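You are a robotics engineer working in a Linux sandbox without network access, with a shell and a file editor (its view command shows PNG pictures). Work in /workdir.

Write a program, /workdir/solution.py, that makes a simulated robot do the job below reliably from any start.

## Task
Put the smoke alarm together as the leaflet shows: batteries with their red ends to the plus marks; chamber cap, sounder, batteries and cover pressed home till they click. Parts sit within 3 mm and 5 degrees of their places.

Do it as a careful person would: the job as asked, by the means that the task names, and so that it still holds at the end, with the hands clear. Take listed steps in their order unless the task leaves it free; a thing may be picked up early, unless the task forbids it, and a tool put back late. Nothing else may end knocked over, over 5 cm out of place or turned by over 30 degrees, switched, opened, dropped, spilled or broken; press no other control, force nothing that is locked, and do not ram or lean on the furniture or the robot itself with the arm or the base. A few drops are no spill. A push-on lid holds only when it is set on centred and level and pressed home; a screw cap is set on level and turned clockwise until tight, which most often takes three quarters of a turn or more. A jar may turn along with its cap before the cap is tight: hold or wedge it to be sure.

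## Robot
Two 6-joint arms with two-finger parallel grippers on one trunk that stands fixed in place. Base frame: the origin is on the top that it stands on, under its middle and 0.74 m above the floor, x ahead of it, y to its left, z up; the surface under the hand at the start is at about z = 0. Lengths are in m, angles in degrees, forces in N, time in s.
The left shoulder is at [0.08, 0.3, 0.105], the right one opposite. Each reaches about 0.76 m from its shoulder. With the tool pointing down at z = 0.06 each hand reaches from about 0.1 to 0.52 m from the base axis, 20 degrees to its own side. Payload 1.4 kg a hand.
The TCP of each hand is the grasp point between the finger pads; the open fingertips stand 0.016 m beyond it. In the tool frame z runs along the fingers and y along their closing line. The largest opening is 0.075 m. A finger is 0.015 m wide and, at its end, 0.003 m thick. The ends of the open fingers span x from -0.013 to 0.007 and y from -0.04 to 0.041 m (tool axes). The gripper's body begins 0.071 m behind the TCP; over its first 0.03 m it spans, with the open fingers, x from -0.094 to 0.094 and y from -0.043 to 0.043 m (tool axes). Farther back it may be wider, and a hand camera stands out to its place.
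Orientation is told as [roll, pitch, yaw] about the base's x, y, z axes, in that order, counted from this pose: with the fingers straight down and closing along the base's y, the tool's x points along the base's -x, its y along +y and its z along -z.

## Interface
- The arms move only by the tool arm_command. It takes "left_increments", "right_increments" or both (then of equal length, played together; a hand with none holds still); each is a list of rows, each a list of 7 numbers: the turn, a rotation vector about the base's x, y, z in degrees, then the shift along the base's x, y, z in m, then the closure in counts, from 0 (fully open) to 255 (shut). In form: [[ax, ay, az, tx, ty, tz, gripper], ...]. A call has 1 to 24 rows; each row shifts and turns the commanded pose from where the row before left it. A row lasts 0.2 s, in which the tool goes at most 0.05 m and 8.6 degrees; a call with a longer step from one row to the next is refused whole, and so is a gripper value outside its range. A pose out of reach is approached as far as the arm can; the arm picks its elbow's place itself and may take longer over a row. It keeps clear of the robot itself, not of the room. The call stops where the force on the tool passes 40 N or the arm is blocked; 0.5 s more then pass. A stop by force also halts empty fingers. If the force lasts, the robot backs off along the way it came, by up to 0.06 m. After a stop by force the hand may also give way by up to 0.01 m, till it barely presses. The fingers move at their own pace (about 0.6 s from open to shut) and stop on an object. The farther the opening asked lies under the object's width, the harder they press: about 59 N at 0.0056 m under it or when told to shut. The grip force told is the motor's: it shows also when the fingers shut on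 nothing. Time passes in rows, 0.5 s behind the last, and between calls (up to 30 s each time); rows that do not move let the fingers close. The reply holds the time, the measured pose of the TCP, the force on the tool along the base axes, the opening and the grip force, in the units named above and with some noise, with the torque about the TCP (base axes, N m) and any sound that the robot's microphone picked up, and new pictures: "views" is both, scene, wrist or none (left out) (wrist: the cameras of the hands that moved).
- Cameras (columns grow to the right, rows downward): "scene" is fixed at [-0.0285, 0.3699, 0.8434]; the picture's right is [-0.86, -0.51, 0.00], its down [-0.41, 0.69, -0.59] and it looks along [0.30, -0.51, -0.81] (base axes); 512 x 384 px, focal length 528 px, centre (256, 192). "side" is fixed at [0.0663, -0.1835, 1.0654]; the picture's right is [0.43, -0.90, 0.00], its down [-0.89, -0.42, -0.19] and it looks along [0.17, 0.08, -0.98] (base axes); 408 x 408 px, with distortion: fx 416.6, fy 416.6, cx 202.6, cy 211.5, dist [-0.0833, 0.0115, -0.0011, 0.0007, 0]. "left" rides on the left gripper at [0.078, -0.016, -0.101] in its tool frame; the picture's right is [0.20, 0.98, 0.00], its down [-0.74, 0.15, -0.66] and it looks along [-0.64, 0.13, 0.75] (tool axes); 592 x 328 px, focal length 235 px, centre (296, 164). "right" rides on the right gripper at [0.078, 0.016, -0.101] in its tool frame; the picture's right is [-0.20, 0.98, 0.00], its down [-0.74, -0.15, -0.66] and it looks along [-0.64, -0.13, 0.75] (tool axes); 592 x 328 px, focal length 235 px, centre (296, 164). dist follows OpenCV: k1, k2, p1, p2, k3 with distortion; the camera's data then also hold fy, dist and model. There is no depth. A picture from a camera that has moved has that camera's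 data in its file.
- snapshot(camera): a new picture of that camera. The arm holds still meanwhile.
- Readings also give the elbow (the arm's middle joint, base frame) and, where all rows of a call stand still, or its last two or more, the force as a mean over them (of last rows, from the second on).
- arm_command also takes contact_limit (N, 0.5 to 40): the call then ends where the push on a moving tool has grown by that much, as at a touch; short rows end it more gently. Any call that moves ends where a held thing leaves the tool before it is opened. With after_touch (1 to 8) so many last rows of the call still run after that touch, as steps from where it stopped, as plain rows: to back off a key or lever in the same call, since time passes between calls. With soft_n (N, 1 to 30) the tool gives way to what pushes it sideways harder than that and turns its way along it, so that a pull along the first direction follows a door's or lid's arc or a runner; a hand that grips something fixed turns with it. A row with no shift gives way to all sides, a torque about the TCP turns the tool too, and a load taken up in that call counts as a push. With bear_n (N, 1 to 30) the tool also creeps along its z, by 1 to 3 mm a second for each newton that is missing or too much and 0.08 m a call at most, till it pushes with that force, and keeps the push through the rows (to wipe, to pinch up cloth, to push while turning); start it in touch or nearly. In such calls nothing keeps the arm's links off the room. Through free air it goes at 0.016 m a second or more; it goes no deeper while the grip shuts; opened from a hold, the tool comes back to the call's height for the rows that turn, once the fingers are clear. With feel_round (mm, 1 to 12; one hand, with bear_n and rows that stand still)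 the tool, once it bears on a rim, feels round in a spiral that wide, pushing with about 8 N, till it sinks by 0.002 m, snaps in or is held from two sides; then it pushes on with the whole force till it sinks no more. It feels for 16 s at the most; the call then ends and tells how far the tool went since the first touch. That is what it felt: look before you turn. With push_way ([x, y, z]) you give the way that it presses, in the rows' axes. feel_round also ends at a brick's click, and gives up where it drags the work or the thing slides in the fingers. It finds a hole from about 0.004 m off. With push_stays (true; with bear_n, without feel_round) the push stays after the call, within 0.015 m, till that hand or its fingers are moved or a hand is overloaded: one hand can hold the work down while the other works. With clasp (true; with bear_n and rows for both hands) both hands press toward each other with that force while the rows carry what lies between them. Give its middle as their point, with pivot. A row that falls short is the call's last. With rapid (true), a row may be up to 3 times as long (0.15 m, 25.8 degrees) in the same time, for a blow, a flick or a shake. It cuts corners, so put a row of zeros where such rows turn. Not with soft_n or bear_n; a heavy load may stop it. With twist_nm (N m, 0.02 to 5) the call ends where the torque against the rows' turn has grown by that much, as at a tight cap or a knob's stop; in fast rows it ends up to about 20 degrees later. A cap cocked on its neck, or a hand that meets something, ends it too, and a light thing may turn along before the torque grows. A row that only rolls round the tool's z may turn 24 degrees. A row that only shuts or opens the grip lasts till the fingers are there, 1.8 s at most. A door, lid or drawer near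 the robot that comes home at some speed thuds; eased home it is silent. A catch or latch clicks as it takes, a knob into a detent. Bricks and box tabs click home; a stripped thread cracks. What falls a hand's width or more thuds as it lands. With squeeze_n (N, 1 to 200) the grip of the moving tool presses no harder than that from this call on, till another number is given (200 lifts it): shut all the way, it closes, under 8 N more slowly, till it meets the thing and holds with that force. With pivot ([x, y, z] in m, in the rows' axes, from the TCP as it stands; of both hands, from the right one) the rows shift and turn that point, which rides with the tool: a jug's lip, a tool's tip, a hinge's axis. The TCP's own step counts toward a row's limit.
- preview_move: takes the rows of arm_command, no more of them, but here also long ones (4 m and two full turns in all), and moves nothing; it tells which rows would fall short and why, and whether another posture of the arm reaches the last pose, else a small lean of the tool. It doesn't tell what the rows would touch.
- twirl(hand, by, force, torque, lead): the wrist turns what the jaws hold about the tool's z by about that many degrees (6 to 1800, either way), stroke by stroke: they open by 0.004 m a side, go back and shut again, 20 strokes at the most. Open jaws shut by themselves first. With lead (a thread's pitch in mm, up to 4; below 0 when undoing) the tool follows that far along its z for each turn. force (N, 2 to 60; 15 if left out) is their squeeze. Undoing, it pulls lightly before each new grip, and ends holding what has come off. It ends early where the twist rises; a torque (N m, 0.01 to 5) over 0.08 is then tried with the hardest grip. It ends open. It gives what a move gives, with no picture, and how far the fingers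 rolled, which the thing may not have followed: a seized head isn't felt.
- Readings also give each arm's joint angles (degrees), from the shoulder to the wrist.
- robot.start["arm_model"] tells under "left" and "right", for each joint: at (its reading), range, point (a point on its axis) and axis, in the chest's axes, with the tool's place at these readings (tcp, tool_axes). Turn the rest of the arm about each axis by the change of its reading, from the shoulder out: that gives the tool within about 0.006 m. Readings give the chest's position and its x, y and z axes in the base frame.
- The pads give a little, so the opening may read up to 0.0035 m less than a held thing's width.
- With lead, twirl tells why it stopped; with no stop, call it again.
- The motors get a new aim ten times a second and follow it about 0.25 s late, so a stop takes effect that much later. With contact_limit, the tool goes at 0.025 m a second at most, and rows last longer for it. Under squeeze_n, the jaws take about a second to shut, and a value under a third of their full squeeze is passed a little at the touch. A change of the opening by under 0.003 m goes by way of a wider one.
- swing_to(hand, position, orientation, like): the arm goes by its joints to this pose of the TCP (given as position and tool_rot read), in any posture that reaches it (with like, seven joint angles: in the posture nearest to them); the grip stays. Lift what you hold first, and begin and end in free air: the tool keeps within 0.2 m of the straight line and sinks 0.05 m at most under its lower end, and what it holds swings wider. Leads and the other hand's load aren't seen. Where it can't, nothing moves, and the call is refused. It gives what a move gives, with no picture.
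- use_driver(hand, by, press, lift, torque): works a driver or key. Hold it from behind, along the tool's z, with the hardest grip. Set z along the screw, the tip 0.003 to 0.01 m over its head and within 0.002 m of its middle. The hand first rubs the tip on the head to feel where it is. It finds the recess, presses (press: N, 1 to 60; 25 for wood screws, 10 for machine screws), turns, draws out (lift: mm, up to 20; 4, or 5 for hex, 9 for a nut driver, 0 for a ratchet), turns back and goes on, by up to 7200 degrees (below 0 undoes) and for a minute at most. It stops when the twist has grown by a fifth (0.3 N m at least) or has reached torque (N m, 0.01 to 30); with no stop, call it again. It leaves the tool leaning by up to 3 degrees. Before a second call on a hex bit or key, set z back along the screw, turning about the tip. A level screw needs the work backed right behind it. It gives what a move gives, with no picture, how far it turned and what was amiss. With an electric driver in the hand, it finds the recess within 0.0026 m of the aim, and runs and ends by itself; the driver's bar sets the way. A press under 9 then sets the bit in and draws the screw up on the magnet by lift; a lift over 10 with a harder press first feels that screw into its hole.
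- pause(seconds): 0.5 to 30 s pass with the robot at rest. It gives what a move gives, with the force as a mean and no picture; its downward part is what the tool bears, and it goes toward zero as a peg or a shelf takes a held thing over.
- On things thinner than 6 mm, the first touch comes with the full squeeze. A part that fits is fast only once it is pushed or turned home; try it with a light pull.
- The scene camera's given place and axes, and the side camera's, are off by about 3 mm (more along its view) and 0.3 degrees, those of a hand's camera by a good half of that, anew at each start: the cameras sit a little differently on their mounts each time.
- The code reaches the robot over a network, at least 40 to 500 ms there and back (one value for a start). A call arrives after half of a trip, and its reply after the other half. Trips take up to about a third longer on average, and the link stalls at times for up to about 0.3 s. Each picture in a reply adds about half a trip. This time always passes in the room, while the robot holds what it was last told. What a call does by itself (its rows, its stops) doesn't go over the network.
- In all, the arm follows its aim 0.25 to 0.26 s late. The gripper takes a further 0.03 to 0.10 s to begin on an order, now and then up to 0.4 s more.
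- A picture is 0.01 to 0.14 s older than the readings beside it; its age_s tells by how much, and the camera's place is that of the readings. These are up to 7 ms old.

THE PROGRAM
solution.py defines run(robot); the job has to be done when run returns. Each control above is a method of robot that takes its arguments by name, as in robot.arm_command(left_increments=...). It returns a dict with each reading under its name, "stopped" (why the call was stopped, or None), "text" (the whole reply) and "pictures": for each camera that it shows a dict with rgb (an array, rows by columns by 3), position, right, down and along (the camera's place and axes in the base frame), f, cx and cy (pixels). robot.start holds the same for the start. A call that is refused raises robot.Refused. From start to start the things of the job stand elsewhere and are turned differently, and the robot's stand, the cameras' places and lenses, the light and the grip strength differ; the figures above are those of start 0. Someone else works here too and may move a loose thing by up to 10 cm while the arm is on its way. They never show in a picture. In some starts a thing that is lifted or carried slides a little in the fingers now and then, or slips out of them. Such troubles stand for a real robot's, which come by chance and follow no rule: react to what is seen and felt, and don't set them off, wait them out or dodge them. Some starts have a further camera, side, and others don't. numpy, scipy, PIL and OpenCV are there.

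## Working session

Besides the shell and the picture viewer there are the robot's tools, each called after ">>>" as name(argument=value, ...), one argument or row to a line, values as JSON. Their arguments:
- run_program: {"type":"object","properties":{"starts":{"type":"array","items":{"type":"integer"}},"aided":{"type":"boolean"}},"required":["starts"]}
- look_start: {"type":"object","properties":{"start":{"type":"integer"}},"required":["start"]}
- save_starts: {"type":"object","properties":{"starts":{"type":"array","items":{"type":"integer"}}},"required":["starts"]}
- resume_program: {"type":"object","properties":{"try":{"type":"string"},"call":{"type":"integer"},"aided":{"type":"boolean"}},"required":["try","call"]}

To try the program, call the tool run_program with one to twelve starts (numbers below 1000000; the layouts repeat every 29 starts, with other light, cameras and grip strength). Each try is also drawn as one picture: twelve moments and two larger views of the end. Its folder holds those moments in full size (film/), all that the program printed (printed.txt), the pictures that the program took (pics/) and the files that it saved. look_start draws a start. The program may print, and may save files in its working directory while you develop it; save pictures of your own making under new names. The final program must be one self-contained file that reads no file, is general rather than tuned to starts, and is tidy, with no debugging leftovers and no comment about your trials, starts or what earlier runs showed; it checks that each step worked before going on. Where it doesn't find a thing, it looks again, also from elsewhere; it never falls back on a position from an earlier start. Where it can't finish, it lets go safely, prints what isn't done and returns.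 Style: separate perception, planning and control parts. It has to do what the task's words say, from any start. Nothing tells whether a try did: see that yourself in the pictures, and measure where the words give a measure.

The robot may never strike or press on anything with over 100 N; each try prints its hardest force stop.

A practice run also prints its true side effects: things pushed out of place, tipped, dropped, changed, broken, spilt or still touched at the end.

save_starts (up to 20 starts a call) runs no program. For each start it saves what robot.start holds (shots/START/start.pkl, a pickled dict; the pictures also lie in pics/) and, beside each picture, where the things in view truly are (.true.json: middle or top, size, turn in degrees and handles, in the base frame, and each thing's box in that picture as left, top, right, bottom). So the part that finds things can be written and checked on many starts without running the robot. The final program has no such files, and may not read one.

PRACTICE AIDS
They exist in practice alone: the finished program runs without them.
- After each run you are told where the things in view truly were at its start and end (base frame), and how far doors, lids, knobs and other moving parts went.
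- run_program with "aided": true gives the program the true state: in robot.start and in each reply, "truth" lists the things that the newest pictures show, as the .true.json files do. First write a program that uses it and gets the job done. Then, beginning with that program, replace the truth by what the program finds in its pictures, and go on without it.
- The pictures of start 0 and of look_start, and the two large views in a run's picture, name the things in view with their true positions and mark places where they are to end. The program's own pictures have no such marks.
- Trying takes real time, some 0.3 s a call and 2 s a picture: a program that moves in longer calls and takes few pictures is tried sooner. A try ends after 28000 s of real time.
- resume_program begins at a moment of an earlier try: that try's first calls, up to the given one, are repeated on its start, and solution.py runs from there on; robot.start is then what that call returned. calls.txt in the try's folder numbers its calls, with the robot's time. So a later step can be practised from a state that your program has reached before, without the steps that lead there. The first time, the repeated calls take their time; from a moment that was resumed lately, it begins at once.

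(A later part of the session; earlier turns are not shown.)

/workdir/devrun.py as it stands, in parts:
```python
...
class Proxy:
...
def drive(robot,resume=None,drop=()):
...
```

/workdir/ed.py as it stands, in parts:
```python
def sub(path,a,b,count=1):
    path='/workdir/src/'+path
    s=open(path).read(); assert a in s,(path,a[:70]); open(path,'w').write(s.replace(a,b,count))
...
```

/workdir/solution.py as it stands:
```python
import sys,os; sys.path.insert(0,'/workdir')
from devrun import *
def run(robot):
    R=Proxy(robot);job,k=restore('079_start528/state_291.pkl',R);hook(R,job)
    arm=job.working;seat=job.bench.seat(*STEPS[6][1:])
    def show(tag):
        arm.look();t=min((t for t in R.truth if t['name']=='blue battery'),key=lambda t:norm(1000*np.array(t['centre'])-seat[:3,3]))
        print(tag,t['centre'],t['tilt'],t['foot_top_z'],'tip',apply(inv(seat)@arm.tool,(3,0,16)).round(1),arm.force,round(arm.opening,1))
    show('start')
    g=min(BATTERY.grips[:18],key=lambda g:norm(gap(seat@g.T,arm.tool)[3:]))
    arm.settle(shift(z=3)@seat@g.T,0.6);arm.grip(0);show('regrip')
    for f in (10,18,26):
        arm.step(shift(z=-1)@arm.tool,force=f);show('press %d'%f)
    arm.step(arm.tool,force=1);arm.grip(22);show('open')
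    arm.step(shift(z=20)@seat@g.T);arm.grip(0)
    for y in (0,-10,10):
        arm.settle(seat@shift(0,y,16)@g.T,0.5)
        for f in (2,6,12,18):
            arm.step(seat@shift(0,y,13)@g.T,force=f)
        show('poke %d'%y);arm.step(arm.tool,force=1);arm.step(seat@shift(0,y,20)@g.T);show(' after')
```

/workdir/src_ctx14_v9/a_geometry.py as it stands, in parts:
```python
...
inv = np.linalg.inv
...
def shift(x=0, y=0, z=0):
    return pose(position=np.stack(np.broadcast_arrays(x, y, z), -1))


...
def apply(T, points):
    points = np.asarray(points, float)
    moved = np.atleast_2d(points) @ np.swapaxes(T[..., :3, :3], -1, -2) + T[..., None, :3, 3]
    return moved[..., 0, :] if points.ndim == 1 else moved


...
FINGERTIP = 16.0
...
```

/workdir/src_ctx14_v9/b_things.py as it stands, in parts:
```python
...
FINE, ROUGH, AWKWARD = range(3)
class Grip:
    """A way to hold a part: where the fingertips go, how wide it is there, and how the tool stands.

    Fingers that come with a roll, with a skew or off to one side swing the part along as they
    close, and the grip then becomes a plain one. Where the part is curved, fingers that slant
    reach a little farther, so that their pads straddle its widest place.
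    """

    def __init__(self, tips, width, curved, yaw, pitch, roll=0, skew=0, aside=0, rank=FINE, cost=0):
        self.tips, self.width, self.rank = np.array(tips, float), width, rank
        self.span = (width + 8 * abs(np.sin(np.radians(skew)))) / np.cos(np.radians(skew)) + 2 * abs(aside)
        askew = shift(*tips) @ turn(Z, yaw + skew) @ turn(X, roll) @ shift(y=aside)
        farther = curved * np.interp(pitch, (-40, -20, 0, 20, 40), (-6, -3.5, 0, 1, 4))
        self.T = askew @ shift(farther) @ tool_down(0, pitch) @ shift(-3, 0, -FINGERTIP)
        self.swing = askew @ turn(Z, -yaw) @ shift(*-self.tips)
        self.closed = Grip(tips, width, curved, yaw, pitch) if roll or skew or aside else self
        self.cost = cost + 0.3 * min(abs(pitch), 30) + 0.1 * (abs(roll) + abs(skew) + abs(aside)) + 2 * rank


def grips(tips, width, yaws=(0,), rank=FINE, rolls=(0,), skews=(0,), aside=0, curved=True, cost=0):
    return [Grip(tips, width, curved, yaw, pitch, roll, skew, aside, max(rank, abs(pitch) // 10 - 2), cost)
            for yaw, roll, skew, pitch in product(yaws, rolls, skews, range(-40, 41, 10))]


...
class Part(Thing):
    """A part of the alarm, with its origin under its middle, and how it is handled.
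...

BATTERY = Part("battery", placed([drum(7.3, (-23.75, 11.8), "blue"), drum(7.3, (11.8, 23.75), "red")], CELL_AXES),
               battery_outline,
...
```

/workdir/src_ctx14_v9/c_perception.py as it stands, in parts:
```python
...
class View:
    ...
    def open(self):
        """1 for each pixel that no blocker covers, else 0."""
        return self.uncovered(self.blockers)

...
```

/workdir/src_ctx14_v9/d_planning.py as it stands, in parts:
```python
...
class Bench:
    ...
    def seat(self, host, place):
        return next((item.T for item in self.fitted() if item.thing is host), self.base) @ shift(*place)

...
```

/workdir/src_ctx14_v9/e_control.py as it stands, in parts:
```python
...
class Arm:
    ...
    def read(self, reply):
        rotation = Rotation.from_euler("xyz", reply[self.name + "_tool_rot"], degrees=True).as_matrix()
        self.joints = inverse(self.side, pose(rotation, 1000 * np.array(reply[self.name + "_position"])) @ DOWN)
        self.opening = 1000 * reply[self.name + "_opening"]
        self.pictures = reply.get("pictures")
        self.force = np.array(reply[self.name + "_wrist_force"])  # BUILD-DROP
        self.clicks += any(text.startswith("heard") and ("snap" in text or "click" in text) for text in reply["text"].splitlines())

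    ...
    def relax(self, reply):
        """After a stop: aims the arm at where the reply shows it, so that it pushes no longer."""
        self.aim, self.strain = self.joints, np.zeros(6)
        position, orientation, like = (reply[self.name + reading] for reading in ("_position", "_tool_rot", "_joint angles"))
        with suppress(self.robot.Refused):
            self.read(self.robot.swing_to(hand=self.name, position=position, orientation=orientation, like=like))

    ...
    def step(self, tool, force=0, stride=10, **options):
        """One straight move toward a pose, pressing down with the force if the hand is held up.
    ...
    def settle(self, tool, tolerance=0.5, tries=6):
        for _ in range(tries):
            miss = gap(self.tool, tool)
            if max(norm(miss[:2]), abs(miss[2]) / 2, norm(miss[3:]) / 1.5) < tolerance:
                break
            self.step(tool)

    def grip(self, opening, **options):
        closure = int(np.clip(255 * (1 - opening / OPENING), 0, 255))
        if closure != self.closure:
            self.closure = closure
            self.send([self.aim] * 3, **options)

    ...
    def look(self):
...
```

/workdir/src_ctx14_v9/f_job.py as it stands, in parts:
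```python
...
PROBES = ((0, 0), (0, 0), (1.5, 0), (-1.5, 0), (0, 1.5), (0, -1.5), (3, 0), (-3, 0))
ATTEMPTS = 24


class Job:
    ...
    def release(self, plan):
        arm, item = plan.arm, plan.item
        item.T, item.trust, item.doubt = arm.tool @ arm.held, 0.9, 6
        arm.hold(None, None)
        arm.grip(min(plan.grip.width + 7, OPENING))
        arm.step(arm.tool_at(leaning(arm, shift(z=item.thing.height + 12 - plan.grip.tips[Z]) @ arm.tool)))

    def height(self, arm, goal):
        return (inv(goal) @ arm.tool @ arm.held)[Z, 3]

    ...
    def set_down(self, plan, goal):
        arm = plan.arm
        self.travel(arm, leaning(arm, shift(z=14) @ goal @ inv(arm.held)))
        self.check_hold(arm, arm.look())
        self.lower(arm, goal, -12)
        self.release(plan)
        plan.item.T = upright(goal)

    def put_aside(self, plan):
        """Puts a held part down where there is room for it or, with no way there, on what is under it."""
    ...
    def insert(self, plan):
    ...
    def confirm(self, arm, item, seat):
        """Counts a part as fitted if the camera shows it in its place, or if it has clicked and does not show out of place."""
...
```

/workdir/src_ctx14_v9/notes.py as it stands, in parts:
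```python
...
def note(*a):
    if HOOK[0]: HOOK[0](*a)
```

```bash
cd /workdir && cat > tmp/bed_test2.py <<'E'
import sys,os; sys.path.insert(0,'/workdir')
from devrun import *
def run(robot):
    R=Proxy(robot);arm=Arm(R,'right');arm.closure=255;arm.relax(robot.start)
    P=np.array([276,-240,37.]);T0=arm.tool
    print(np.round(T0,2))
    def show(tag):
        arm.look();t=min((t for t in R.truth if t['name']=='blue battery'),key=lambda t:norm(1000*np.array(t['centre'])-P))
        print(tag,t['centre'],t['tilt'],t['foot_top_z'],'tip',(apply(arm.tool,(3,0,16))-apply(T0,(3,0,16))).round(1),arm.force,round(arm.opening,1))
    show('start')
    for f in (18,26):
        arm.step(shift(z=-1)@arm.tool,force=f);show('press %d'%f)
    arm.step(arm.tool,force=1);arm.grip(21.5);show('open')
    arm.step(shift(z=6)@T0);arm.settle(shift(z=3)@T0,0.6);arm.grip(0);show('regrip')
    for f in (10,18):
        arm.step(shift(z=-1)@arm.tool,force=f);show('press %d'%f)
    arm.step(arm.tool,force=1);arm.grip(22);show('open')
E
cp tmp/bed_test2.py solution.py
```

```text
(no output)
```

>>> resume_program(
  try="080_start536",
  call=282,
  aided=true,
)

```text
start 536: the program ran to its end; ended at 467 s after 20 calls; force stops 0; side effects: none; picture: runs/083_start536/film.png
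truly, at the start (base frame, m): circuit board middle [0.298, -0.008, 0.013], turned -21.0 degrees; insect screen middle [0.125, -0.17, 0.005], turned 54.0 degrees; red test plunger middle [0.184, 0.115, 0.022], turned -47.0 degrees; chamber cap middle [0.408, -0.063, 0.006], turned -72.0 degrees; sounder middle [0.307, -0.084, 0.008], turned -126.0 degrees; blue battery middle [0.144, -0.269, 0.007], turned -21.0 degrees; blue battery middle [0.452, -0.335, 0.007], turned -131.0 degrees; alarm cover middle [0.414, -0.497, 0.027], turned -86.0 degrees; battery rest middle [0.265, -0.425, 0.006], turned -90.0 degrees; leaflet middle [0.622, -0.217, 0.133], turned -93.0 degrees
truly, at the end (base frame, m): circuit board middle [0.32, -0.241, 0.043], turned -90.0 degrees; insect screen middle [0.321, -0.273, 0.042], turned -22.0 degrees; red test plunger middle [0.32, -0.241, 0.058], turned 59.0 degrees; chamber cap middle [0.32, -0.273, 0.053], turned -88.0 degrees; sounder middle [0.32, -0.209, 0.04], turned -140.0 degrees; blue battery middle [0.276, -0.24, 0.037], turned -90.0 degrees; blue battery middle [0.364, -0.24, 0.037], turned -90.0 degrees; alarm cover middle [0.414, -0.497, 0.027], turned -86.0 degrees; battery rest middle [0.265, -0.425, 0.006], turned -90.0 degrees; leaflet middle [0.622, -0.217, 0.133], turned -93.0 degrees
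[[  -0.02    1.     -0.03  275.4 ]
 [   0.99    0.03    0.16 -244.6 ]
 [   0.16   -0.03   -0.99   48.2 ]
 [   0.      0.      0.      1.  ]]
start [0.276, -0.24, 0.039] 4 [0.031, 0.047] tip [-0.1 -0.  -0.1] [0.1 1.2 0.3] 13.0
press 18 [0.276, -0.24, 0.039] 5 [0.031, 0.047] tip [-0.5 -1.5 -1.8] [-1.5 -0.2 16.8] 13.0
press 26 [0.276, -0.24, 0.039] 5 [0.031, 0.047] tip [-1.8 -1.6 -3.9] [-1.   0.6 24.3] 13.0
open [0.276, -0.24, 0.039] 5 [0.031, 0.047] tip [-0.4 -0.3 -0.6] [-1.  -0.4  1.7] 21.9
regrip [0.276, -0.24, 0.039] 5 [0.031, 0.047] tip [ 0.1 -0.3  2.5] [0.  0.7 1.1] 13.5
press 10 [0.276, -0.24, 0.037] 5 [0.029, 0.045] tip [-0.4 -1.5 -0.1] [-0.4  0.3  8.9] 13.5
press 18 [0.276, -0.24, 0.037] 6 [0.029, 0.045] tip [-0.6 -1.4 -0.9] [-0.5 -0.2 17.5] 13.5
open [0.276, -0.24, 0.037] 6 [0.029, 0.045] tip [-0.6 -0.9 -0.1] [ 0.5 -0.6  0.6] 22.3
```

```bash
cd /workdir && python3 - <<'E'
s=open('tmp/bed_test2.py').read()
s=s.replace("""    for f in (18,26):
        arm.step(shift(z=-1)@arm.tool,force=f);show('press %d'%f)
""","").replace("arm.step(shift(z=6)@T0);arm.settle(shift(z=3)@T0,0.6)","arm.step(shift(y=2.5,z=3)@T0);arm.settle(shift(y=2.5,z=-0.3)@T0,0.4)").replace("    print(np.round(T0,2))\n","")
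open('solution.py','w').write(s)
E
```

```text
(no output)
```

>>> resume_program(
  try="080_start536",
  call=282,
  aided=true,
)

```text
start 536: the program ran to its end; ended at 460 s after 17 calls; force stops 0; side effects: none; picture: runs/084_start536/film.png
truly, at the start (base frame, m): circuit board middle [0.298, -0.008, 0.013], turned -21.0 degrees; insect screen middle [0.125, -0.17, 0.005], turned 54.0 degrees; red test plunger middle [0.184, 0.115, 0.022], turned -47.0 degrees; chamber cap middle [0.408, -0.063, 0.006], turned -72.0 degrees; sounder middle [0.307, -0.084, 0.008], turned -126.0 degrees; blue battery middle [0.144, -0.269, 0.007], turned -21.0 degrees; blue battery middle [0.452, -0.335, 0.007], turned -131.0 degrees; alarm cover middle [0.414, -0.497, 0.027], turned -86.0 degrees; battery rest middle [0.265, -0.425, 0.006], turned -90.0 degrees; leaflet middle [0.622, -0.217, 0.133], turned -93.0 degrees
truly, at the end (base frame, m): circuit board middle [0.32, -0.241, 0.043], turned -90.0 degrees; insect screen middle [0.321, -0.273, 0.042], turned -22.0 degrees; red test plunger middle [0.32, -0.241, 0.058], turned 59.0 degrees; chamber cap middle [0.32, -0.273, 0.053], turned -88.0 degrees; sounder middle [0.32, -0.209, 0.04], turned -140.0 degrees; blue battery middle [0.276, -0.24, 0.037], turned -90.0 degrees; blue battery middle [0.364, -0.24, 0.037], turned -90.0 degrees; alarm cover middle [0.414, -0.497, 0.027], turned -86.0 degrees; battery rest middle [0.265, -0.425, 0.006], turned -90.0 degrees; leaflet middle [0.622, -0.217, 0.133], turned -93.0 degrees
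start [0.276, -0.24, 0.039] 4 [0.031, 0.047] tip [-0.1 -0.  -0.1] [ 0.6  0.3 -0.3] 13.0
open [0.276, -0.24, 0.039] 4 [0.031, 0.047] tip [-0.4 -0.2 -0.2] [-0.5  0.   0.6] 22.2
regrip [0.276, -0.24, 0.039] 4 [0.031, 0.047] tip [0.1 2.3 0.2] [ 2.   0.2 -0.9] 13.4
press 10 [0.276, -0.24, 0.037] 5 [0.029, 0.045] tip [-0.2  1.  -2.3] [-1.1  0.2  8.5] 13.4
press 18 [0.276, -0.24, 0.037] 5 [0.029, 0.045] tip [-0.6  0.6 -3.3] [-2.   1.7 17.3] 13.3
open [0.276, -0.24, 0.037] 5 [0.029, 0.045] tip [-0.4  1.7 -2.3] [ 0.9 -0.7  0.7] 22.0
```

```bash
cd /workdir && cat ed.py && python3 - <<'E'
from ed import *
sub(B,'''    close, and the grip then becomes a plain one. Where the part is curved, fingers that slant
    reach a little farther, so that their pads straddle its widest place.
''','''    close, and the grip then becomes a plain one. In a centred grip, fingers that slant reach a
    little farther, so that their pads, rather than their tips, straddle the place.
''')
s=open('src/b_things.py').read().replace('curved','centred');open('src/b_things.py','w').write(s)
sub(B,'''BATTERY = Part("battery",''','''# It is put in with the fingers a little off its middle, which keeps their sloping backs off the cradles of the bay.
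BATTERY = Part("battery",''')
sub(B,'''               grips((0, 0, 2.5), 14.5, (-90, 90), centred=False) + grips((0, -1, 3), 50, (0, 180), ROUGH, centred=False)
''','''               grips((0, 2, 2.5), 14.5, (-90,)) + grips((0, -2, 2.5), 14.5, (90,))
               + grips((0, -1, 3), 50, (0, 180), ROUGH, centred=False)
''')
sub(F,'''        self.release(plan)
        self.confirm(arm, item, seat)

''','''        proud = part.bedding and self.height(arm, seat) > 2
        self.release(plan)
        self.confirm(arm, item, seat)
        if proud:
            self.bed(plan)
            self.confirm(arm, item, seat)

    def bed(self, plan):
        """Takes a fresh, higher hold of a part that has clicked but stands proud, and presses it down."""
        arm, above = plan.arm, plan.arm.tool
        arm.settle(shift(z=2) @ plan.goal @ plan.grip.T, 0.7)
        arm.grip(0)
        note("bed", apply(inv(plan.goal) @ arm.tool, (3, 0, FINGERTIP)), arm.opening)
        for share in (0.5, 1):
            arm.step(shift(z=-1) @ arm.tool, force=share * plan.item.thing.bedding)
        arm.step(arm.tool, force=1)
        arm.grip(plan.grip.width + 7)
        arm.step(above)

''')
E
grep -n "centred\|curved" src/*.py; python3 build.py tmp/built_v10.py; cat build.py | head -30; cat src/d_planning.py
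```

```text
def sub(path,a,b,count=1):
    path='/workdir/src/'+path
    s=open(path).read(); assert a in s,(path,a[:70]); open(path,'w').write(s.replace(a,b,count))
def span(path,a,b,new):
    path='/workdir/src/'+path
    s=open(path).read(); i=s.index(a); j=s.index(b,i) if b else len(s); open(path,'w').write(s[:i]+new+s[j:])
A,B,C,D,E,F='a_geometry.py b_things.py c_perception.py d_planning.py e_control.py f_job.py'.split()
src/b_things.py:138:    close, and the grip then becomes a plain one. In a centred grip, fingers that slant reach a
src/b_things.py:142:    def __init__(self, tips, width, centred, yaw, pitch, roll=0, skew=0, aside=0, rank=FINE, cost=0):
src/b_things.py:146:        farther = centred * np.interp(pitch, (-40, -20, 0, 20, 40), (-6, -3.5, 0, 1, 4))
src/b_things.py:149:        self.closed = Grip(tips, width, centred, yaw, pitch) if roll or skew or aside else self
src/b_things.py:153:def grips(tips, width, yaws=(0,), rank=FINE, rolls=(0,), skews=(0,), aside=0, centred=True, cost=0):
src/b_things.py:154:    return [Grip(tips, width, centred, yaw, pitch, roll, skew, aside, max(rank, abs(pitch) // 10 - 2), cost)
src/b_things.py:258:               + grips((0, -1, 3), 50, (0, 180), ROUGH, centred=False)
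src/b_things.py:259:               + [grip for y in (-14, 14) for grip in grips((0, y, 2.5), 14.5, (-90, 90), ROUGH, centred=False)
src/b_things.py:260:                  + grips((0, y, 4), 14.5, (-90, 90), AWKWARD, (-10, 0, 10), (-32, -16, 0, 16, 32), centred=False)],
2127 lines; longest 131
"concatenates src into one file: python3 build.py [out]"
import sys,glob,re
out=[]
for f in sorted(glob.glob('/workdir/src/[a-f]_*.py')):
    lines=[l for l in open(f).read().split('\n') if 'BUILD-DROP' not in l and not l.strip().startswith('note(')]
    out.append('\n'.join(lines).strip('\n'))
text='\n\n\n'.join(out)+'\n'
compile(text,'solution','exec')
open(sys.argv[1] if len(sys.argv)>1 else '/workdir/solution.py','w').write(text)
print(len(text.split('\n')),'lines; longest',max(map(len,text.split('\n'))))
from c_perception import *  # BUILD-DROP


# =============================================================================
# Planning
# =============================================================================

CRUISE = 58.0
NO_LOAD = np.zeros((0, 4))


class Item:
    """A loose thing and what is known of it.

    T is its pose, or None while that is unknown; doubt tells how far off that may be, and
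    trust how well the pictures bear it out. The trace is where it last showed clearly. Misses are
    places where it was sought in vain, failures are postures in which it could not be taken up or put in.
    """

    def __init__(self, thing):
        self.thing, self.T, self.trust, self.doubt = thing, None, 0.0, np.inf
        self.fitted, self.trace, self.misses, self.failures = False, [], [], []

    def lose(self, last_pose):
        self.T, self.trust = None, 0.0
        self.misses.append(last_pose)

    def seen(self, T, trust, doubt):
        if self.T is not None and self.thing.round:
            T = standing(*T[:2, 3], heading(self.T[:3, X]), T[Z, 3])
        self.T, self.trust, self.doubt = T, trust, doubt
        self.trace = [T] if trust > 0.62 else self.trace


class Bench:
    """What is known of the room."""

    def __init__(self, arms):
        self.arms, self.base, self.leaflet = arms, None, None
        self.rest = Item(BATTERY_REST)
        self.items = [Item(part) for part, _, _ in STEPS] + [self.rest]

    def take_stock(self, views):
        """Brings the leaflet and the loose items up to date with new views."""
        views = [view.behind(ROBOT_FEET + placed(self.assembly().solids, self.base)) for view in views]
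        if self.leaflet is None:
            self.leaflet = find_leaflet(views, self.base)
        else:
            near = [view for view in views if view.doubt(apply(self.leaflet, SHEET[:3, 3])) < 9]
            T, share = fit(near, LEAFLET, self.leaflet, (5, 5, 0.01, 0.01, 0.01, 1.5), (8, 5, 3, 2))
            self.leaflet = T if share > 0.7 else self.leaflet
        for view in views:
            self.match_up(view.behind([self.easel()]))

    def match_up(self, view):
        """Pairs the things that a view shows with the loose items, moving those that were believed elsewhere."""
        loose = [item for item in self.items if not item.fitted and all(item is not arm.item for arm in self.arms)]
        due = [item for item in loose if item.T is not None and view.sees(apply(item.T, item.thing.corners)).mean() > 0.8]
        strays = []
        for thing, T, rating in find_things(view, self.base, [item.thing for item in loose]):
            doubt = view.doubt(T[:3, 3])
            near = [item for item in loose if item.thing is thing and item.T is not None
                    and distance(item.T, T) < 12 + doubt + item.doubt]
            if near:
                item = min(near, key=lambda item: distance(item.T, T))
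                loose.remove(item)
                item.seen(T if doubt < item.doubt + 2 else item.T, max(rating, item.trust), min(doubt, item.doubt))
            else:
                strays.append((thing, T, rating, doubt))
        for item in set(due) & set(loose):
            item.trust -= 0.3
        for thing, T, rating, doubt in strays:
            item = min((item for item in loose if item.thing is thing), key=lambda item: item.trust)
            if rating > item.trust and (doubt < 7 or all(distance(T, miss) > 20 for miss in item.misses)):
                loose.remove(item)
                item.seen(T, rating, doubt)

    def fitted(self):
        return [item for item in self.items if item.fitted]

    def assembly(self):
        """The base with all that has been fitted to it, as one thing."""
        members = [(BASE, np.eye(4))] + [(item.thing, inv(self.base) @ item.T) for item in self.fitted()]
        return Thing("alarm", [solid for thing, T in members for solid in placed(thing.solids, T)],
                     lambda eye: np.vstack([moved(thing.outline(apply(inv(T), eye)), T)
                                            for thing, T in members if thing in (BASE, CIRCUIT)]))

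    def seat(self, host, place):
        return next((item.T for item in self.fitted() if item.thing is host), self.base) @ shift(*place)

    def easel(self):
        """The leaflet's easel, or all the room that it may take up while it has not been seen."""
        return ANY_EASEL.at(self.base) if self.leaflet is None else LEAFLET.solids[0].at(self.leaflet)

    def solids(self, *without):
        """The base and all items."""
        return placed(BASE.solids, self.base) + [solid for item in self.items if item not in without and item.T is not None
                                                 for solid in placed(item.thing.solids, item.T)]

    def clearance(self, arm, joints, opening=None, load=None, without=None):
        """The gap between an arm and everything else, with the other arm parked, for each row of joint angles."""
        opening = arm.opening if opening is None else opening
        centres, radii, links = arm.balls(joints, opening, load)
        gaps = centres[..., Z] - radii + np.where(radii < 12, 10, 0)
        for solid, margin in zip(placed(WALLS, self.base) + [self.easel()], (0, np.where(links < 2, -20, 0), 10)):
            gaps = np.minimum(gaps, solid.clearance(centres) - radii - margin)
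        gaps, hand, big = np.minimum(gaps.min(-1), 2 * arm.body_room(joints, opening, load) - 3), links >= 2, radii > 11
        low, high = centres[..., hand, :].reshape(-1, 3).min(0) - 90, centres[..., hand, :].reshape(-1, 3).max(0) + 90
        for solids, balls in ((ROBOT_FEET, ~big), (self.solids(without), hand)):
            for solid in solids:
                if (solid.corners.max(0) > low).all() and (solid.corners.min(0) < high).all():
                    gaps = np.minimum(gaps, (solid.clearance(centres[..., balls, :]) - radii[balls]).min(-1))
        other = next(other for other in self.arms if other is not arm)
        theirs, sizes, _ = other.balls(other.home, OPENING, NO_LOAD)
        apart = norm(centres[..., radii > 9, None, :] - theirs[sizes > 9], axis=-1) - radii[radii > 9, None] - sizes[sizes > 9]
        return np.minimum(gaps, apart.min((-1, -2)) - 20)


def load_balls(part, T):
    """Balls that cover the underside of a part at T, and points all over the rest of it."""
    grid = np.mgrid[-72:73:18, -72:73:18].reshape(2, -1).T
    inner = np.c_[grid, np.ones(len(grid))]
    inner = inner[np.min([solid.clearance(inner) for solid in part.solids], 0) < 0]
    hull = part.corners[ConvexHull(part.corners).vertices]
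    points = np.vstack([hull[hull[:, Z] < 3], hull[hull[:, Z] >= 3][::3]])
    return np.vstack([np.c_[apply(T, inner + (0, 0, 9.5)), np.full(len(inner), 10.5)],
                      np.c_[apply(T, points), np.zeros(len(points))]])


def between(start, end, step=2.5):
    count = int(np.abs((end - start) * (1, 1, 1, 0.7, 0.7, 0.35)).max() / step) + 1
    return start + (end - start) * np.linspace(0, 1, count + 1)[:, None]


def through(waypoints):
    return np.vstack([between(a, b, 0.5) for a, b in zip(waypoints, waypoints[1:])])


def leaning(arm, tools, most=30):
    """Joint angles for tool poses, each leaning outward as little as brings it within reach."""
    tools = np.asarray(tools)
    across = turn(Z, heading(apply(tools, -np.array(TCP_OFFSET)) - shoulder(arm.side)))[..., :3, Y]
    joints = arm.solve(tools)
    for lean in range(3, most + 1, 3):
        short = joint_room(joints, slice(1, 4)) <= 4
        if short.any():
            joints = np.where(short[..., None], arm.solve(nudged(tools, np.concatenate([0 * across, -lean * across], -1))), joints)
    return joints


def underside(arm, joints):
    """The height of the lowest point of the hand and its load."""
    centres, radii, links = arm.balls(joints)
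    return (centres[..., Z] - radii)[..., links >= 2].min(-1)


def withdrawn(arm, joints, radii, height):
    """The joint angles with the hand brought between two radii and its underside up to the height, or None."""
    T = arm.tool_at(joints)
    way = (apply(T, -np.array(TCP_OFFSET)) - shoulder(arm.side)) * (1, 1, 0)
    T = shift(*way * (np.clip(norm(way), *radii) / norm(way) - 1)) @ T
    for _ in range(2):
        T = shift(z=max(0, height - underside(arm, joints))) @ T
        joints = leaning(arm, T)
        if joint_room(joints) < 1:
            return None
    return joints


def drifts(bench, arm):
    """Steps aside that go with a rise, best first: none, unless that leads along the robot's body."""
    steps = np.vstack([(0, 0, 18)] + [ring_points(radius, 18, 8) for radius in (9, 20, 36)])
    paths = leaning(arm, pose(position=steps[:, None] * np.linspace(0, 1, 6)[:, None]) @ arm.tool)
    gaps = bench.clearance(arm, np.nan_to_num(paths))
    merit = np.minimum(np.nan_to_num(arm.body_room(paths)), 14).mean(1) - 0.04 * norm(steps[:, :2], axis=1)
    merit += np.minimum(gaps.min(1) - min(gaps[0, 0] - 1, 6), 0)
    return steps[np.argsort(-merit)[:5]] * (1, 1, 0)


def ascent(bench, arm, joints, drift=(0, 0, 0)):
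    """Waypoints from a posture upward, as far as the way is free, and the gap at each."""
    rises = np.arange(0, 127, 6)
    column = leaning(arm, shift(*np.outer(drift[:2], np.minimum(rises / 18, 1)), rises) @ arm.tool_at(joints))
    column[0] = joints
    column = column[np.cumprod(np.r_[1, joint_room(column[1:]) > 1]) > 0]
    gaps = bench.clearance(arm, column)
    free = np.cumprod(gaps > min(gaps[0] - 3, 3)) > 0
    return column[free], gaps[free]


def headroom(bench, arm, joints, margin, drift=(0, 0, 0)):
    """Waypoints from a posture upward, as far as it takes for the hand to be well clear."""
    column, gaps = ascent(bench, arm, joints, drift)
    merit = np.minimum(gaps, margin + 2) + np.minimum(underside(arm, column) - CRUISE, 0)
    return column[:np.argmax(merit > merit.max() - 1) + 1]


def finger_room(bench, arm, opening):
    """Waypoints upward, as far as it takes for the fingers to go to an opening without brushing anything."""
    column, gaps = ascent(bench, arm, arm.joints)[0], 8
    for width in np.linspace(arm.opening, opening, 5):
        centres, radii, links = arm.balls(column, width)
        for solid in bench.solids():
            gaps = np.minimum(gaps, (solid.clearance(centres) - radii)[:, links == links.max()].min(1))
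    return column[:np.argmax(gaps > gaps.max() - 1) + 1]


def crossings(bench, arm, ends, margin):
    """Sets of joint waypoints between two postures that lead over anything loose, the most direct first."""
    gaps, heights, known = bench.clearance(arm, ends), underside(arm, ends), {}

    def free(a, b):
        key = (a.tobytes(), b.tobytes())
        if key not in known:
            path = between(a, b)
            away = np.abs(path[:, None] - ends).max(-1)
            known[key] = ((underside(arm, path) >= np.minimum(CRUISE - 2, (heights - 2 + away).min(-1))).all()
                          and (bench.clearance(arm, path) >= np.minimum(margin, (gaps - 2 + 0.3 * away).min(-1))).all())
        return known[key]

    def way_out(joints, radii, height):
        via = withdrawn(arm, joints, radii, height)
        for corner in (joints, withdrawn(arm, joints, (0, 999), height), withdrawn(arm, joints, radii, 0)):
            if via is not None and corner is not None and free(joints, corner) and free(corner, via):
                return [corner, via]

    options = [((least, most), height) for least in (0, 170) for most in (999, 380, 320, 260, 210, 170)
               for height in (0, 66, 80, 100, 125, 155)]
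    for radii, height in sorted(options, key=lambda option: option[1] + max(0, 400 - option[0][1]) / 3 - option[0][0] / 99):
        out, back = way_out(ends[0], radii, height), way_out(ends[1], radii, height)
        if out and back:
            a, b = out[-1], back[-1]
            for corner in (a, np.r_[a[0], b[1:]], np.r_[b[0], a[1:]]):
                if free(a, corner) and free(corner, b):
                    yield out + [corner] + back[::-1]
    vias = np.random.default_rng(0).uniform((-40, -45, 60, 0, 90, -100), (110, 30, 150, 40, 90, 100), (400, 6))
    vias[:, 3] += 180 - vias[:, 1] - vias[:, 2] - 10
    vias = vias[joint_room(vias) > 3]
    vias = vias[bench.clearance(arm, vias) > margin]
    firsts, lasts = ([via for via in vias[np.argsort(norm(vias - end, axis=1))[:60]] if free(end, via)][:12] for end in ends)
    for a, b in sorted(((a, b) for a in firsts for b in lasts), key=lambda pair: norm(pair[0] - pair[1])):
        if free(a, b):
            yield [a, b]


def plan_routes(bench, arm, goal, margin, barred):
    """Routes from where the arm is to the goal, each as legs of joint waypoints: up, across and down.

    None leads through a posture that is on the barred list by the time it is drawn.
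    """
    def open_way(waypoints):
        return all(np.abs(through(waypoints) - posture).max(1).min() > 0.5 for posture in barred)

    down = headroom(bench, arm, goal, margin)[::-1]
    for drift in drifts(bench, arm):
        up = headroom(bench, arm, arm.joints, margin, drift)
        for vias in crossings(bench, arm, np.array([up[-1], down[0]]), margin):
            corners = [up[-1]] + vias + [down[0]]
            legs = [up] + [np.array(pair) for pair in zip(corners, corners[1:])] + [down]
            if open_way(np.vstack(legs)):
                yield [leg for leg in legs if np.abs(leg[0] - leg[-1]).max() > 0.05]
            if not open_way([arm.aim, *up]):
                break


def viewpoints(bench, arm, target, distances, margin):
    """Reachable joint angles from which the wrist camera sees the target clear of the fingers."""
    bearing = heading(target - shoulder(arm.side))
    grid = np.meshgrid(np.arange(-100, 101, 25), (-10, 0, 15, 30, 45), distances, (-25, 0, 25))
    spin, pitch, distance, aside = (axis.ravel() for axis in grid)
    R = turn(Z, bearing) @ turn(Y, -pitch) @ tool_down(spin)
    sight = (arm.mount @ turn(Y, aside) @ turn(X, 14))[:, :3, Z]
    tools = pose(R[:, :3, :3], target) @ pose(position=-arm.mount[:3, 3] - distance[:, None] * sight)
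    joints = arm.solve(tools)
    joints = joints[joint_room(joints) > 5]
    joints = joints[underside(arm, joints) > CRUISE]
    return joints[bench.clearance(arm, joints) > margin] if len(joints) else joints


def next_viewpoint(arm, options, target, visited):
    """The option that shows the target well and differs most from the postures visited."""
    cameras = arm.tool_at(options) @ arm.mount
    merit = -0.25 * np.abs(norm(cameras[:, :3, 3] - target, axis=1) - (190 if arm.sightings else 250))
    merit -= 0.5 * np.abs(apply(inv(cameras), target)[:, X])
    if visited:
        merit += norm((options[:, None] - visited) * (1, 1, 1, 1, 1, 0.5), axis=-1).min(1)
    else:
        merit -= 0.3 * np.abs(options[:, 5])
    return options[np.argmax(merit)]


def table_spots(bench):
    """Places all over the part of the table where loose things may lie."""
    spots = apply(bench.base, np.c_[scattered((-360, -560), (330, 560), 700), np.full(700, 8)])
    fixtures = placed(BASE.solids, bench.base) + ROBOT_FEET + [bench.easel()]
    return spots[np.min([solid.clearance(spots) for solid in fixtures], 0) > 0]


def in_sight(bench, arm, joints, spots):
    """Which spots the wrist camera shows well from a posture."""
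    tool = arm.tool_at(joints)
    local = apply(inv(tool @ arm.mount), spots)
    blockers = placed(hand_solids(OPENING), tool) + [BASE.solids[0].at(bench.base), bench.easel()] + ROBOT_FEET
    return ((np.abs(local[:, :2]) < local[:, Z:] * (1.05, 0.55)).all(1) & (norm(local, axis=1) < 450)
            & ~hidden(apply(tool, arm.mount[:3, 3]), spots, blockers, 8))


def lookout(bench, arm, spots, weights):
    """The posture from which the wrist camera shows most of the weighted spots."""
    random = np.random.default_rng()
    targets = spots[np.argsort(-weights * random.random(len(spots)) / (200 + norm(spots - shoulder(arm.side), axis=1)))]
    choices = filter(len, (viewpoints(bench, arm, target, (220, 280, 350), 18) for target in targets))
    options = [joints for choice in islice(choices, 6) for joints in random.permutation(choice)[:15]]
    if not options:
        raise Blocked("there is no place for the %s camera to look from" % arm.name)
    return max(options, key=lambda joints: weights @ in_sight(bench, arm, joints, spots))


def ease(bench, arm, item, tools, opening, slack=0):
    """How easily each tool pose is reached from above; -inf where it is out of the question."""
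    merit = np.full(len(tools), -np.inf)
    joints = arm.solve(tools)
    for rise, lean in ((0, 0), (15, 6), (CRUISE, 30)):
        chosen = np.flatnonzero(merit > -np.inf if rise else joint_room(joints) > 3 - slack)
        if len(chosen):
            above = leaning(arm, shift(z=rise) @ tools[chosen], lean)
            gaps = bench.clearance(arm, np.nan_to_num(above), opening, NO_LOAD, item)
            rating = (np.minimum(gaps, 7) + np.minimum(joint_room(joints[chosen]), 12) / 3 - 0.015 * np.abs(joints[chosen, 5])
                      + np.minimum(guard_room(np.nan_to_num(above), opening) - 16, 0))
            rating[(gaps < 1.5 - slack) | (joint_room(above) <= 3 - slack)] = -np.inf
            merit[chosen] = np.minimum(merit[chosen], rating) if rise else rating
    return merit


def best_spin(bench, arm, item, T, grip, rooms):
    """The merit, pose and opening with which a part at T is best taken up or let go."""
    best = (-np.inf, T, 0)
    for room in rooms:
        opening, poses = min(grip.span + room, OPENING), T @ item.thing.spins
        merits = ease(bench, arm, item, poses @ grip.T, opening) - (rooms[0] - room) / 3
        for failed in item.failures:
            merits -= 12 * np.exp(-(norm(arm.solve(poses @ grip.T) - failed, axis=1) / 15) ** 2)
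        k = np.argmax(np.nan_to_num(merits, nan=-np.inf))
        best = max(best, (merits[k], poses[k], opening), key=lambda choice: choice[0])
        if best[0] > 7:
            break
    return best


class Transfer:
    """A way for an arm to take an item from where it lies to a goal: its seat, or another place on the table."""

    def __init__(self, arm, item, grip, start, opening, merit, goal=None):
        self.arm, self.item, self.grip, self.start, self.opening = arm, item, grip, start, opening
        self.merit, self.goal, self.final = merit, goal, False


def plan_picks(bench, arm, item, T, rank):
    """The ways to take up an item that lies at T with grips up to a rank, best first."""
    picks = []
    for grip in item.thing.grips:
        if grip.rank <= rank:
            merit, start, opening = best_spin(bench, arm, item, T, grip, (24, 16, 10))
            picks += [Transfer(arm, item, grip, start, opening, merit - grip.cost)] * bool(merit > -np.inf)
    return sorted(picks, key=lambda pick: -pick.merit)


def still_possible(bench, plan):
    """Whether a planned pick can be made where the item has turned out to lie."""
    return ease(bench, plan.arm, plan.item, (plan.item.T @ plan.grip.T)[None], plan.opening, slack=2)[0] > -np.inf


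def still_fits(bench, plan):
    """Whether a held part can be taken to its goal as it has turned out to sit in the fingers."""
    hold = inv(plan.arm.held)
    return (norm(gap(plan.grip.closed.T, hold)[3:]) < 8
            or ease(bench, plan.arm, plan.item, (plan.goal @ hold)[None], plan.grip.width + 7, slack=2)[0] > -np.inf)


def plan_transfer(bench, picks, goal):
    """The best of the picks that also lets the item be put at the goal, or None."""
    best = None
    for pick in picks:
        if best is None or pick.merit + 11 > best.merit:
            merit, T, _ = best_spin(bench, pick.arm, pick.item, goal, pick.grip.closed, (7,))
            if merit > -np.inf and (best is None or pick.merit + merit > best.merit):
                best = Transfer(pick.arm, pick.item, pick.grip, pick.start, pick.opening, pick.merit + merit, T)
    return best


def free_spots(bench, arm, item, origin):
    """Places on the table near the base with room for an item, those best in the arm's reach and nearest the origin first."""
    x, y = (axis.ravel() for axis in np.meshgrid(np.arange(-280, 141, 35), np.arange(-420, 421, 35)))
    spots = apply(bench.base, np.c_[x, y, np.full(len(x), 3)])
    room = np.min([solid.clearance(spots) for solid in bench.solids(item) + ROBOT_FEET + [bench.easel()]], 0) - item.thing.radius
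    cost = (np.abs(norm((spots - shoulder(arm.side))[:, :2], axis=1) - 300) + 0.4 * norm(spots - origin[:3, 3], axis=1)
            - 2 * np.minimum(room, 40))
    return [spot[:2] for spot, free in zip(spots[np.argsort(cost)], room[np.argsort(cost)]) if free > 15]


def resting_places(bench, plan):
    """Poses in which a held part can be put down, the handiest first."""
    places = [plan.start] + [standing(*spot, yaw) for spot in free_spots(bench, plan.arm, plan.item, plan.start)[:5]
                             for yaw in ([0] if plan.item.thing.round else (0, 90, 180, 270))]
    hold = copy(plan.grip.closed)
    hold.T = inv(plan.arm.held)
    choices = [best_spin(bench, plan.arm, plan.item, T, hold, (7,)) for T in places]
    return [T for merit, T, _ in sorted(choices, key=lambda choice: -min(choice[0], 9)) if merit > -np.inf]


def plan_relay(bench, arm, item, seat, least):
    """A transfer by either arm to a place from which the given arm can take the item to its seat.

    Both transfers must have more than the least merit.
    """
    for rank in (ROUGH, AWKWARD):
        picks = [pick for carrier in bench.arms for pick in plan_picks(bench, carrier, item, item.T, rank)]
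        if any(pick.merit > 2 for pick in picks):
            break
    for pick in picks:
        pick.merit += 4 * (pick.arm is arm)
    picks = sorted(picks, key=lambda pick: -pick.merit)[:6]
    plans = []
    for spot in free_spots(bench, arm, item, item.T)[:30] if picks else []:
        for yaw in [0] if item.thing.round else range(0, 360, 45):
            T = standing(*spot, yaw)
            first = plan_transfer(bench, picks, T)
            second = first and plan_transfer(bench, plan_picks(bench, arm, item, T, FINE)[:3], seat)
            if second and min(first.merit, second.merit) > least:
                plans.append((first.merit + second.merit, first))
        if len(plans) > 1:
            break
    return max(plans, key=lambda plan: plan[0])[1] if plans else None


def plan_next(bench, arm, item, seat):
    """The transfer that takes an item to its seat or, failing that, nearer to it; or None."""
    plan = plan_transfer(bench, plan_picks(bench, arm, item, item.T, FINE), seat)
    if plan is None:
        return plan_relay(bench, arm, item, seat, -np.inf)
    plan.final = True
    return plan.merit < 7 and plan_relay(bench, arm, item, seat, plan.merit + 6) or plan


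def plan_nearby(bench, arm, item, seat):
    """The same for an item that seems out of reach, but may prove to lie a little aside once the hand is over it."""
    told = item.T
    for step in ring_points(min(item.doubt + 12, 28), 0, 8):
        item.T = shift(*step) @ told
        plan, item.T = plan_next(bench, arm, item, seat), told
        if plan:
            return plan
```

```bash
cd /workdir && python3 - <<'E'
from ed import *
sub(F,'''ATTEMPTS = 24
''','''# A part that needs bedding down is pressed once more if it ends higher than this over its seat.
PROUD = 2.0
ATTEMPTS = 24
''')
sub(F,"self.height(arm, seat) > 2\n","self.height(arm, seat) > PROUD\n")
E
python3 build.py tmp/built_v10.py; cat > solution.py <<'E'
import sys,os; sys.path.insert(0,'/workdir')
from devrun import *
import f_job
def run(robot):
    s=int(os.getcwd().split('start')[-1])
    if s%2: f_job.PROUD=-9
    drive(robot,None,('side',) if 100<=s<200 else ())
E
```

```text
2129 lines; longest 131
```

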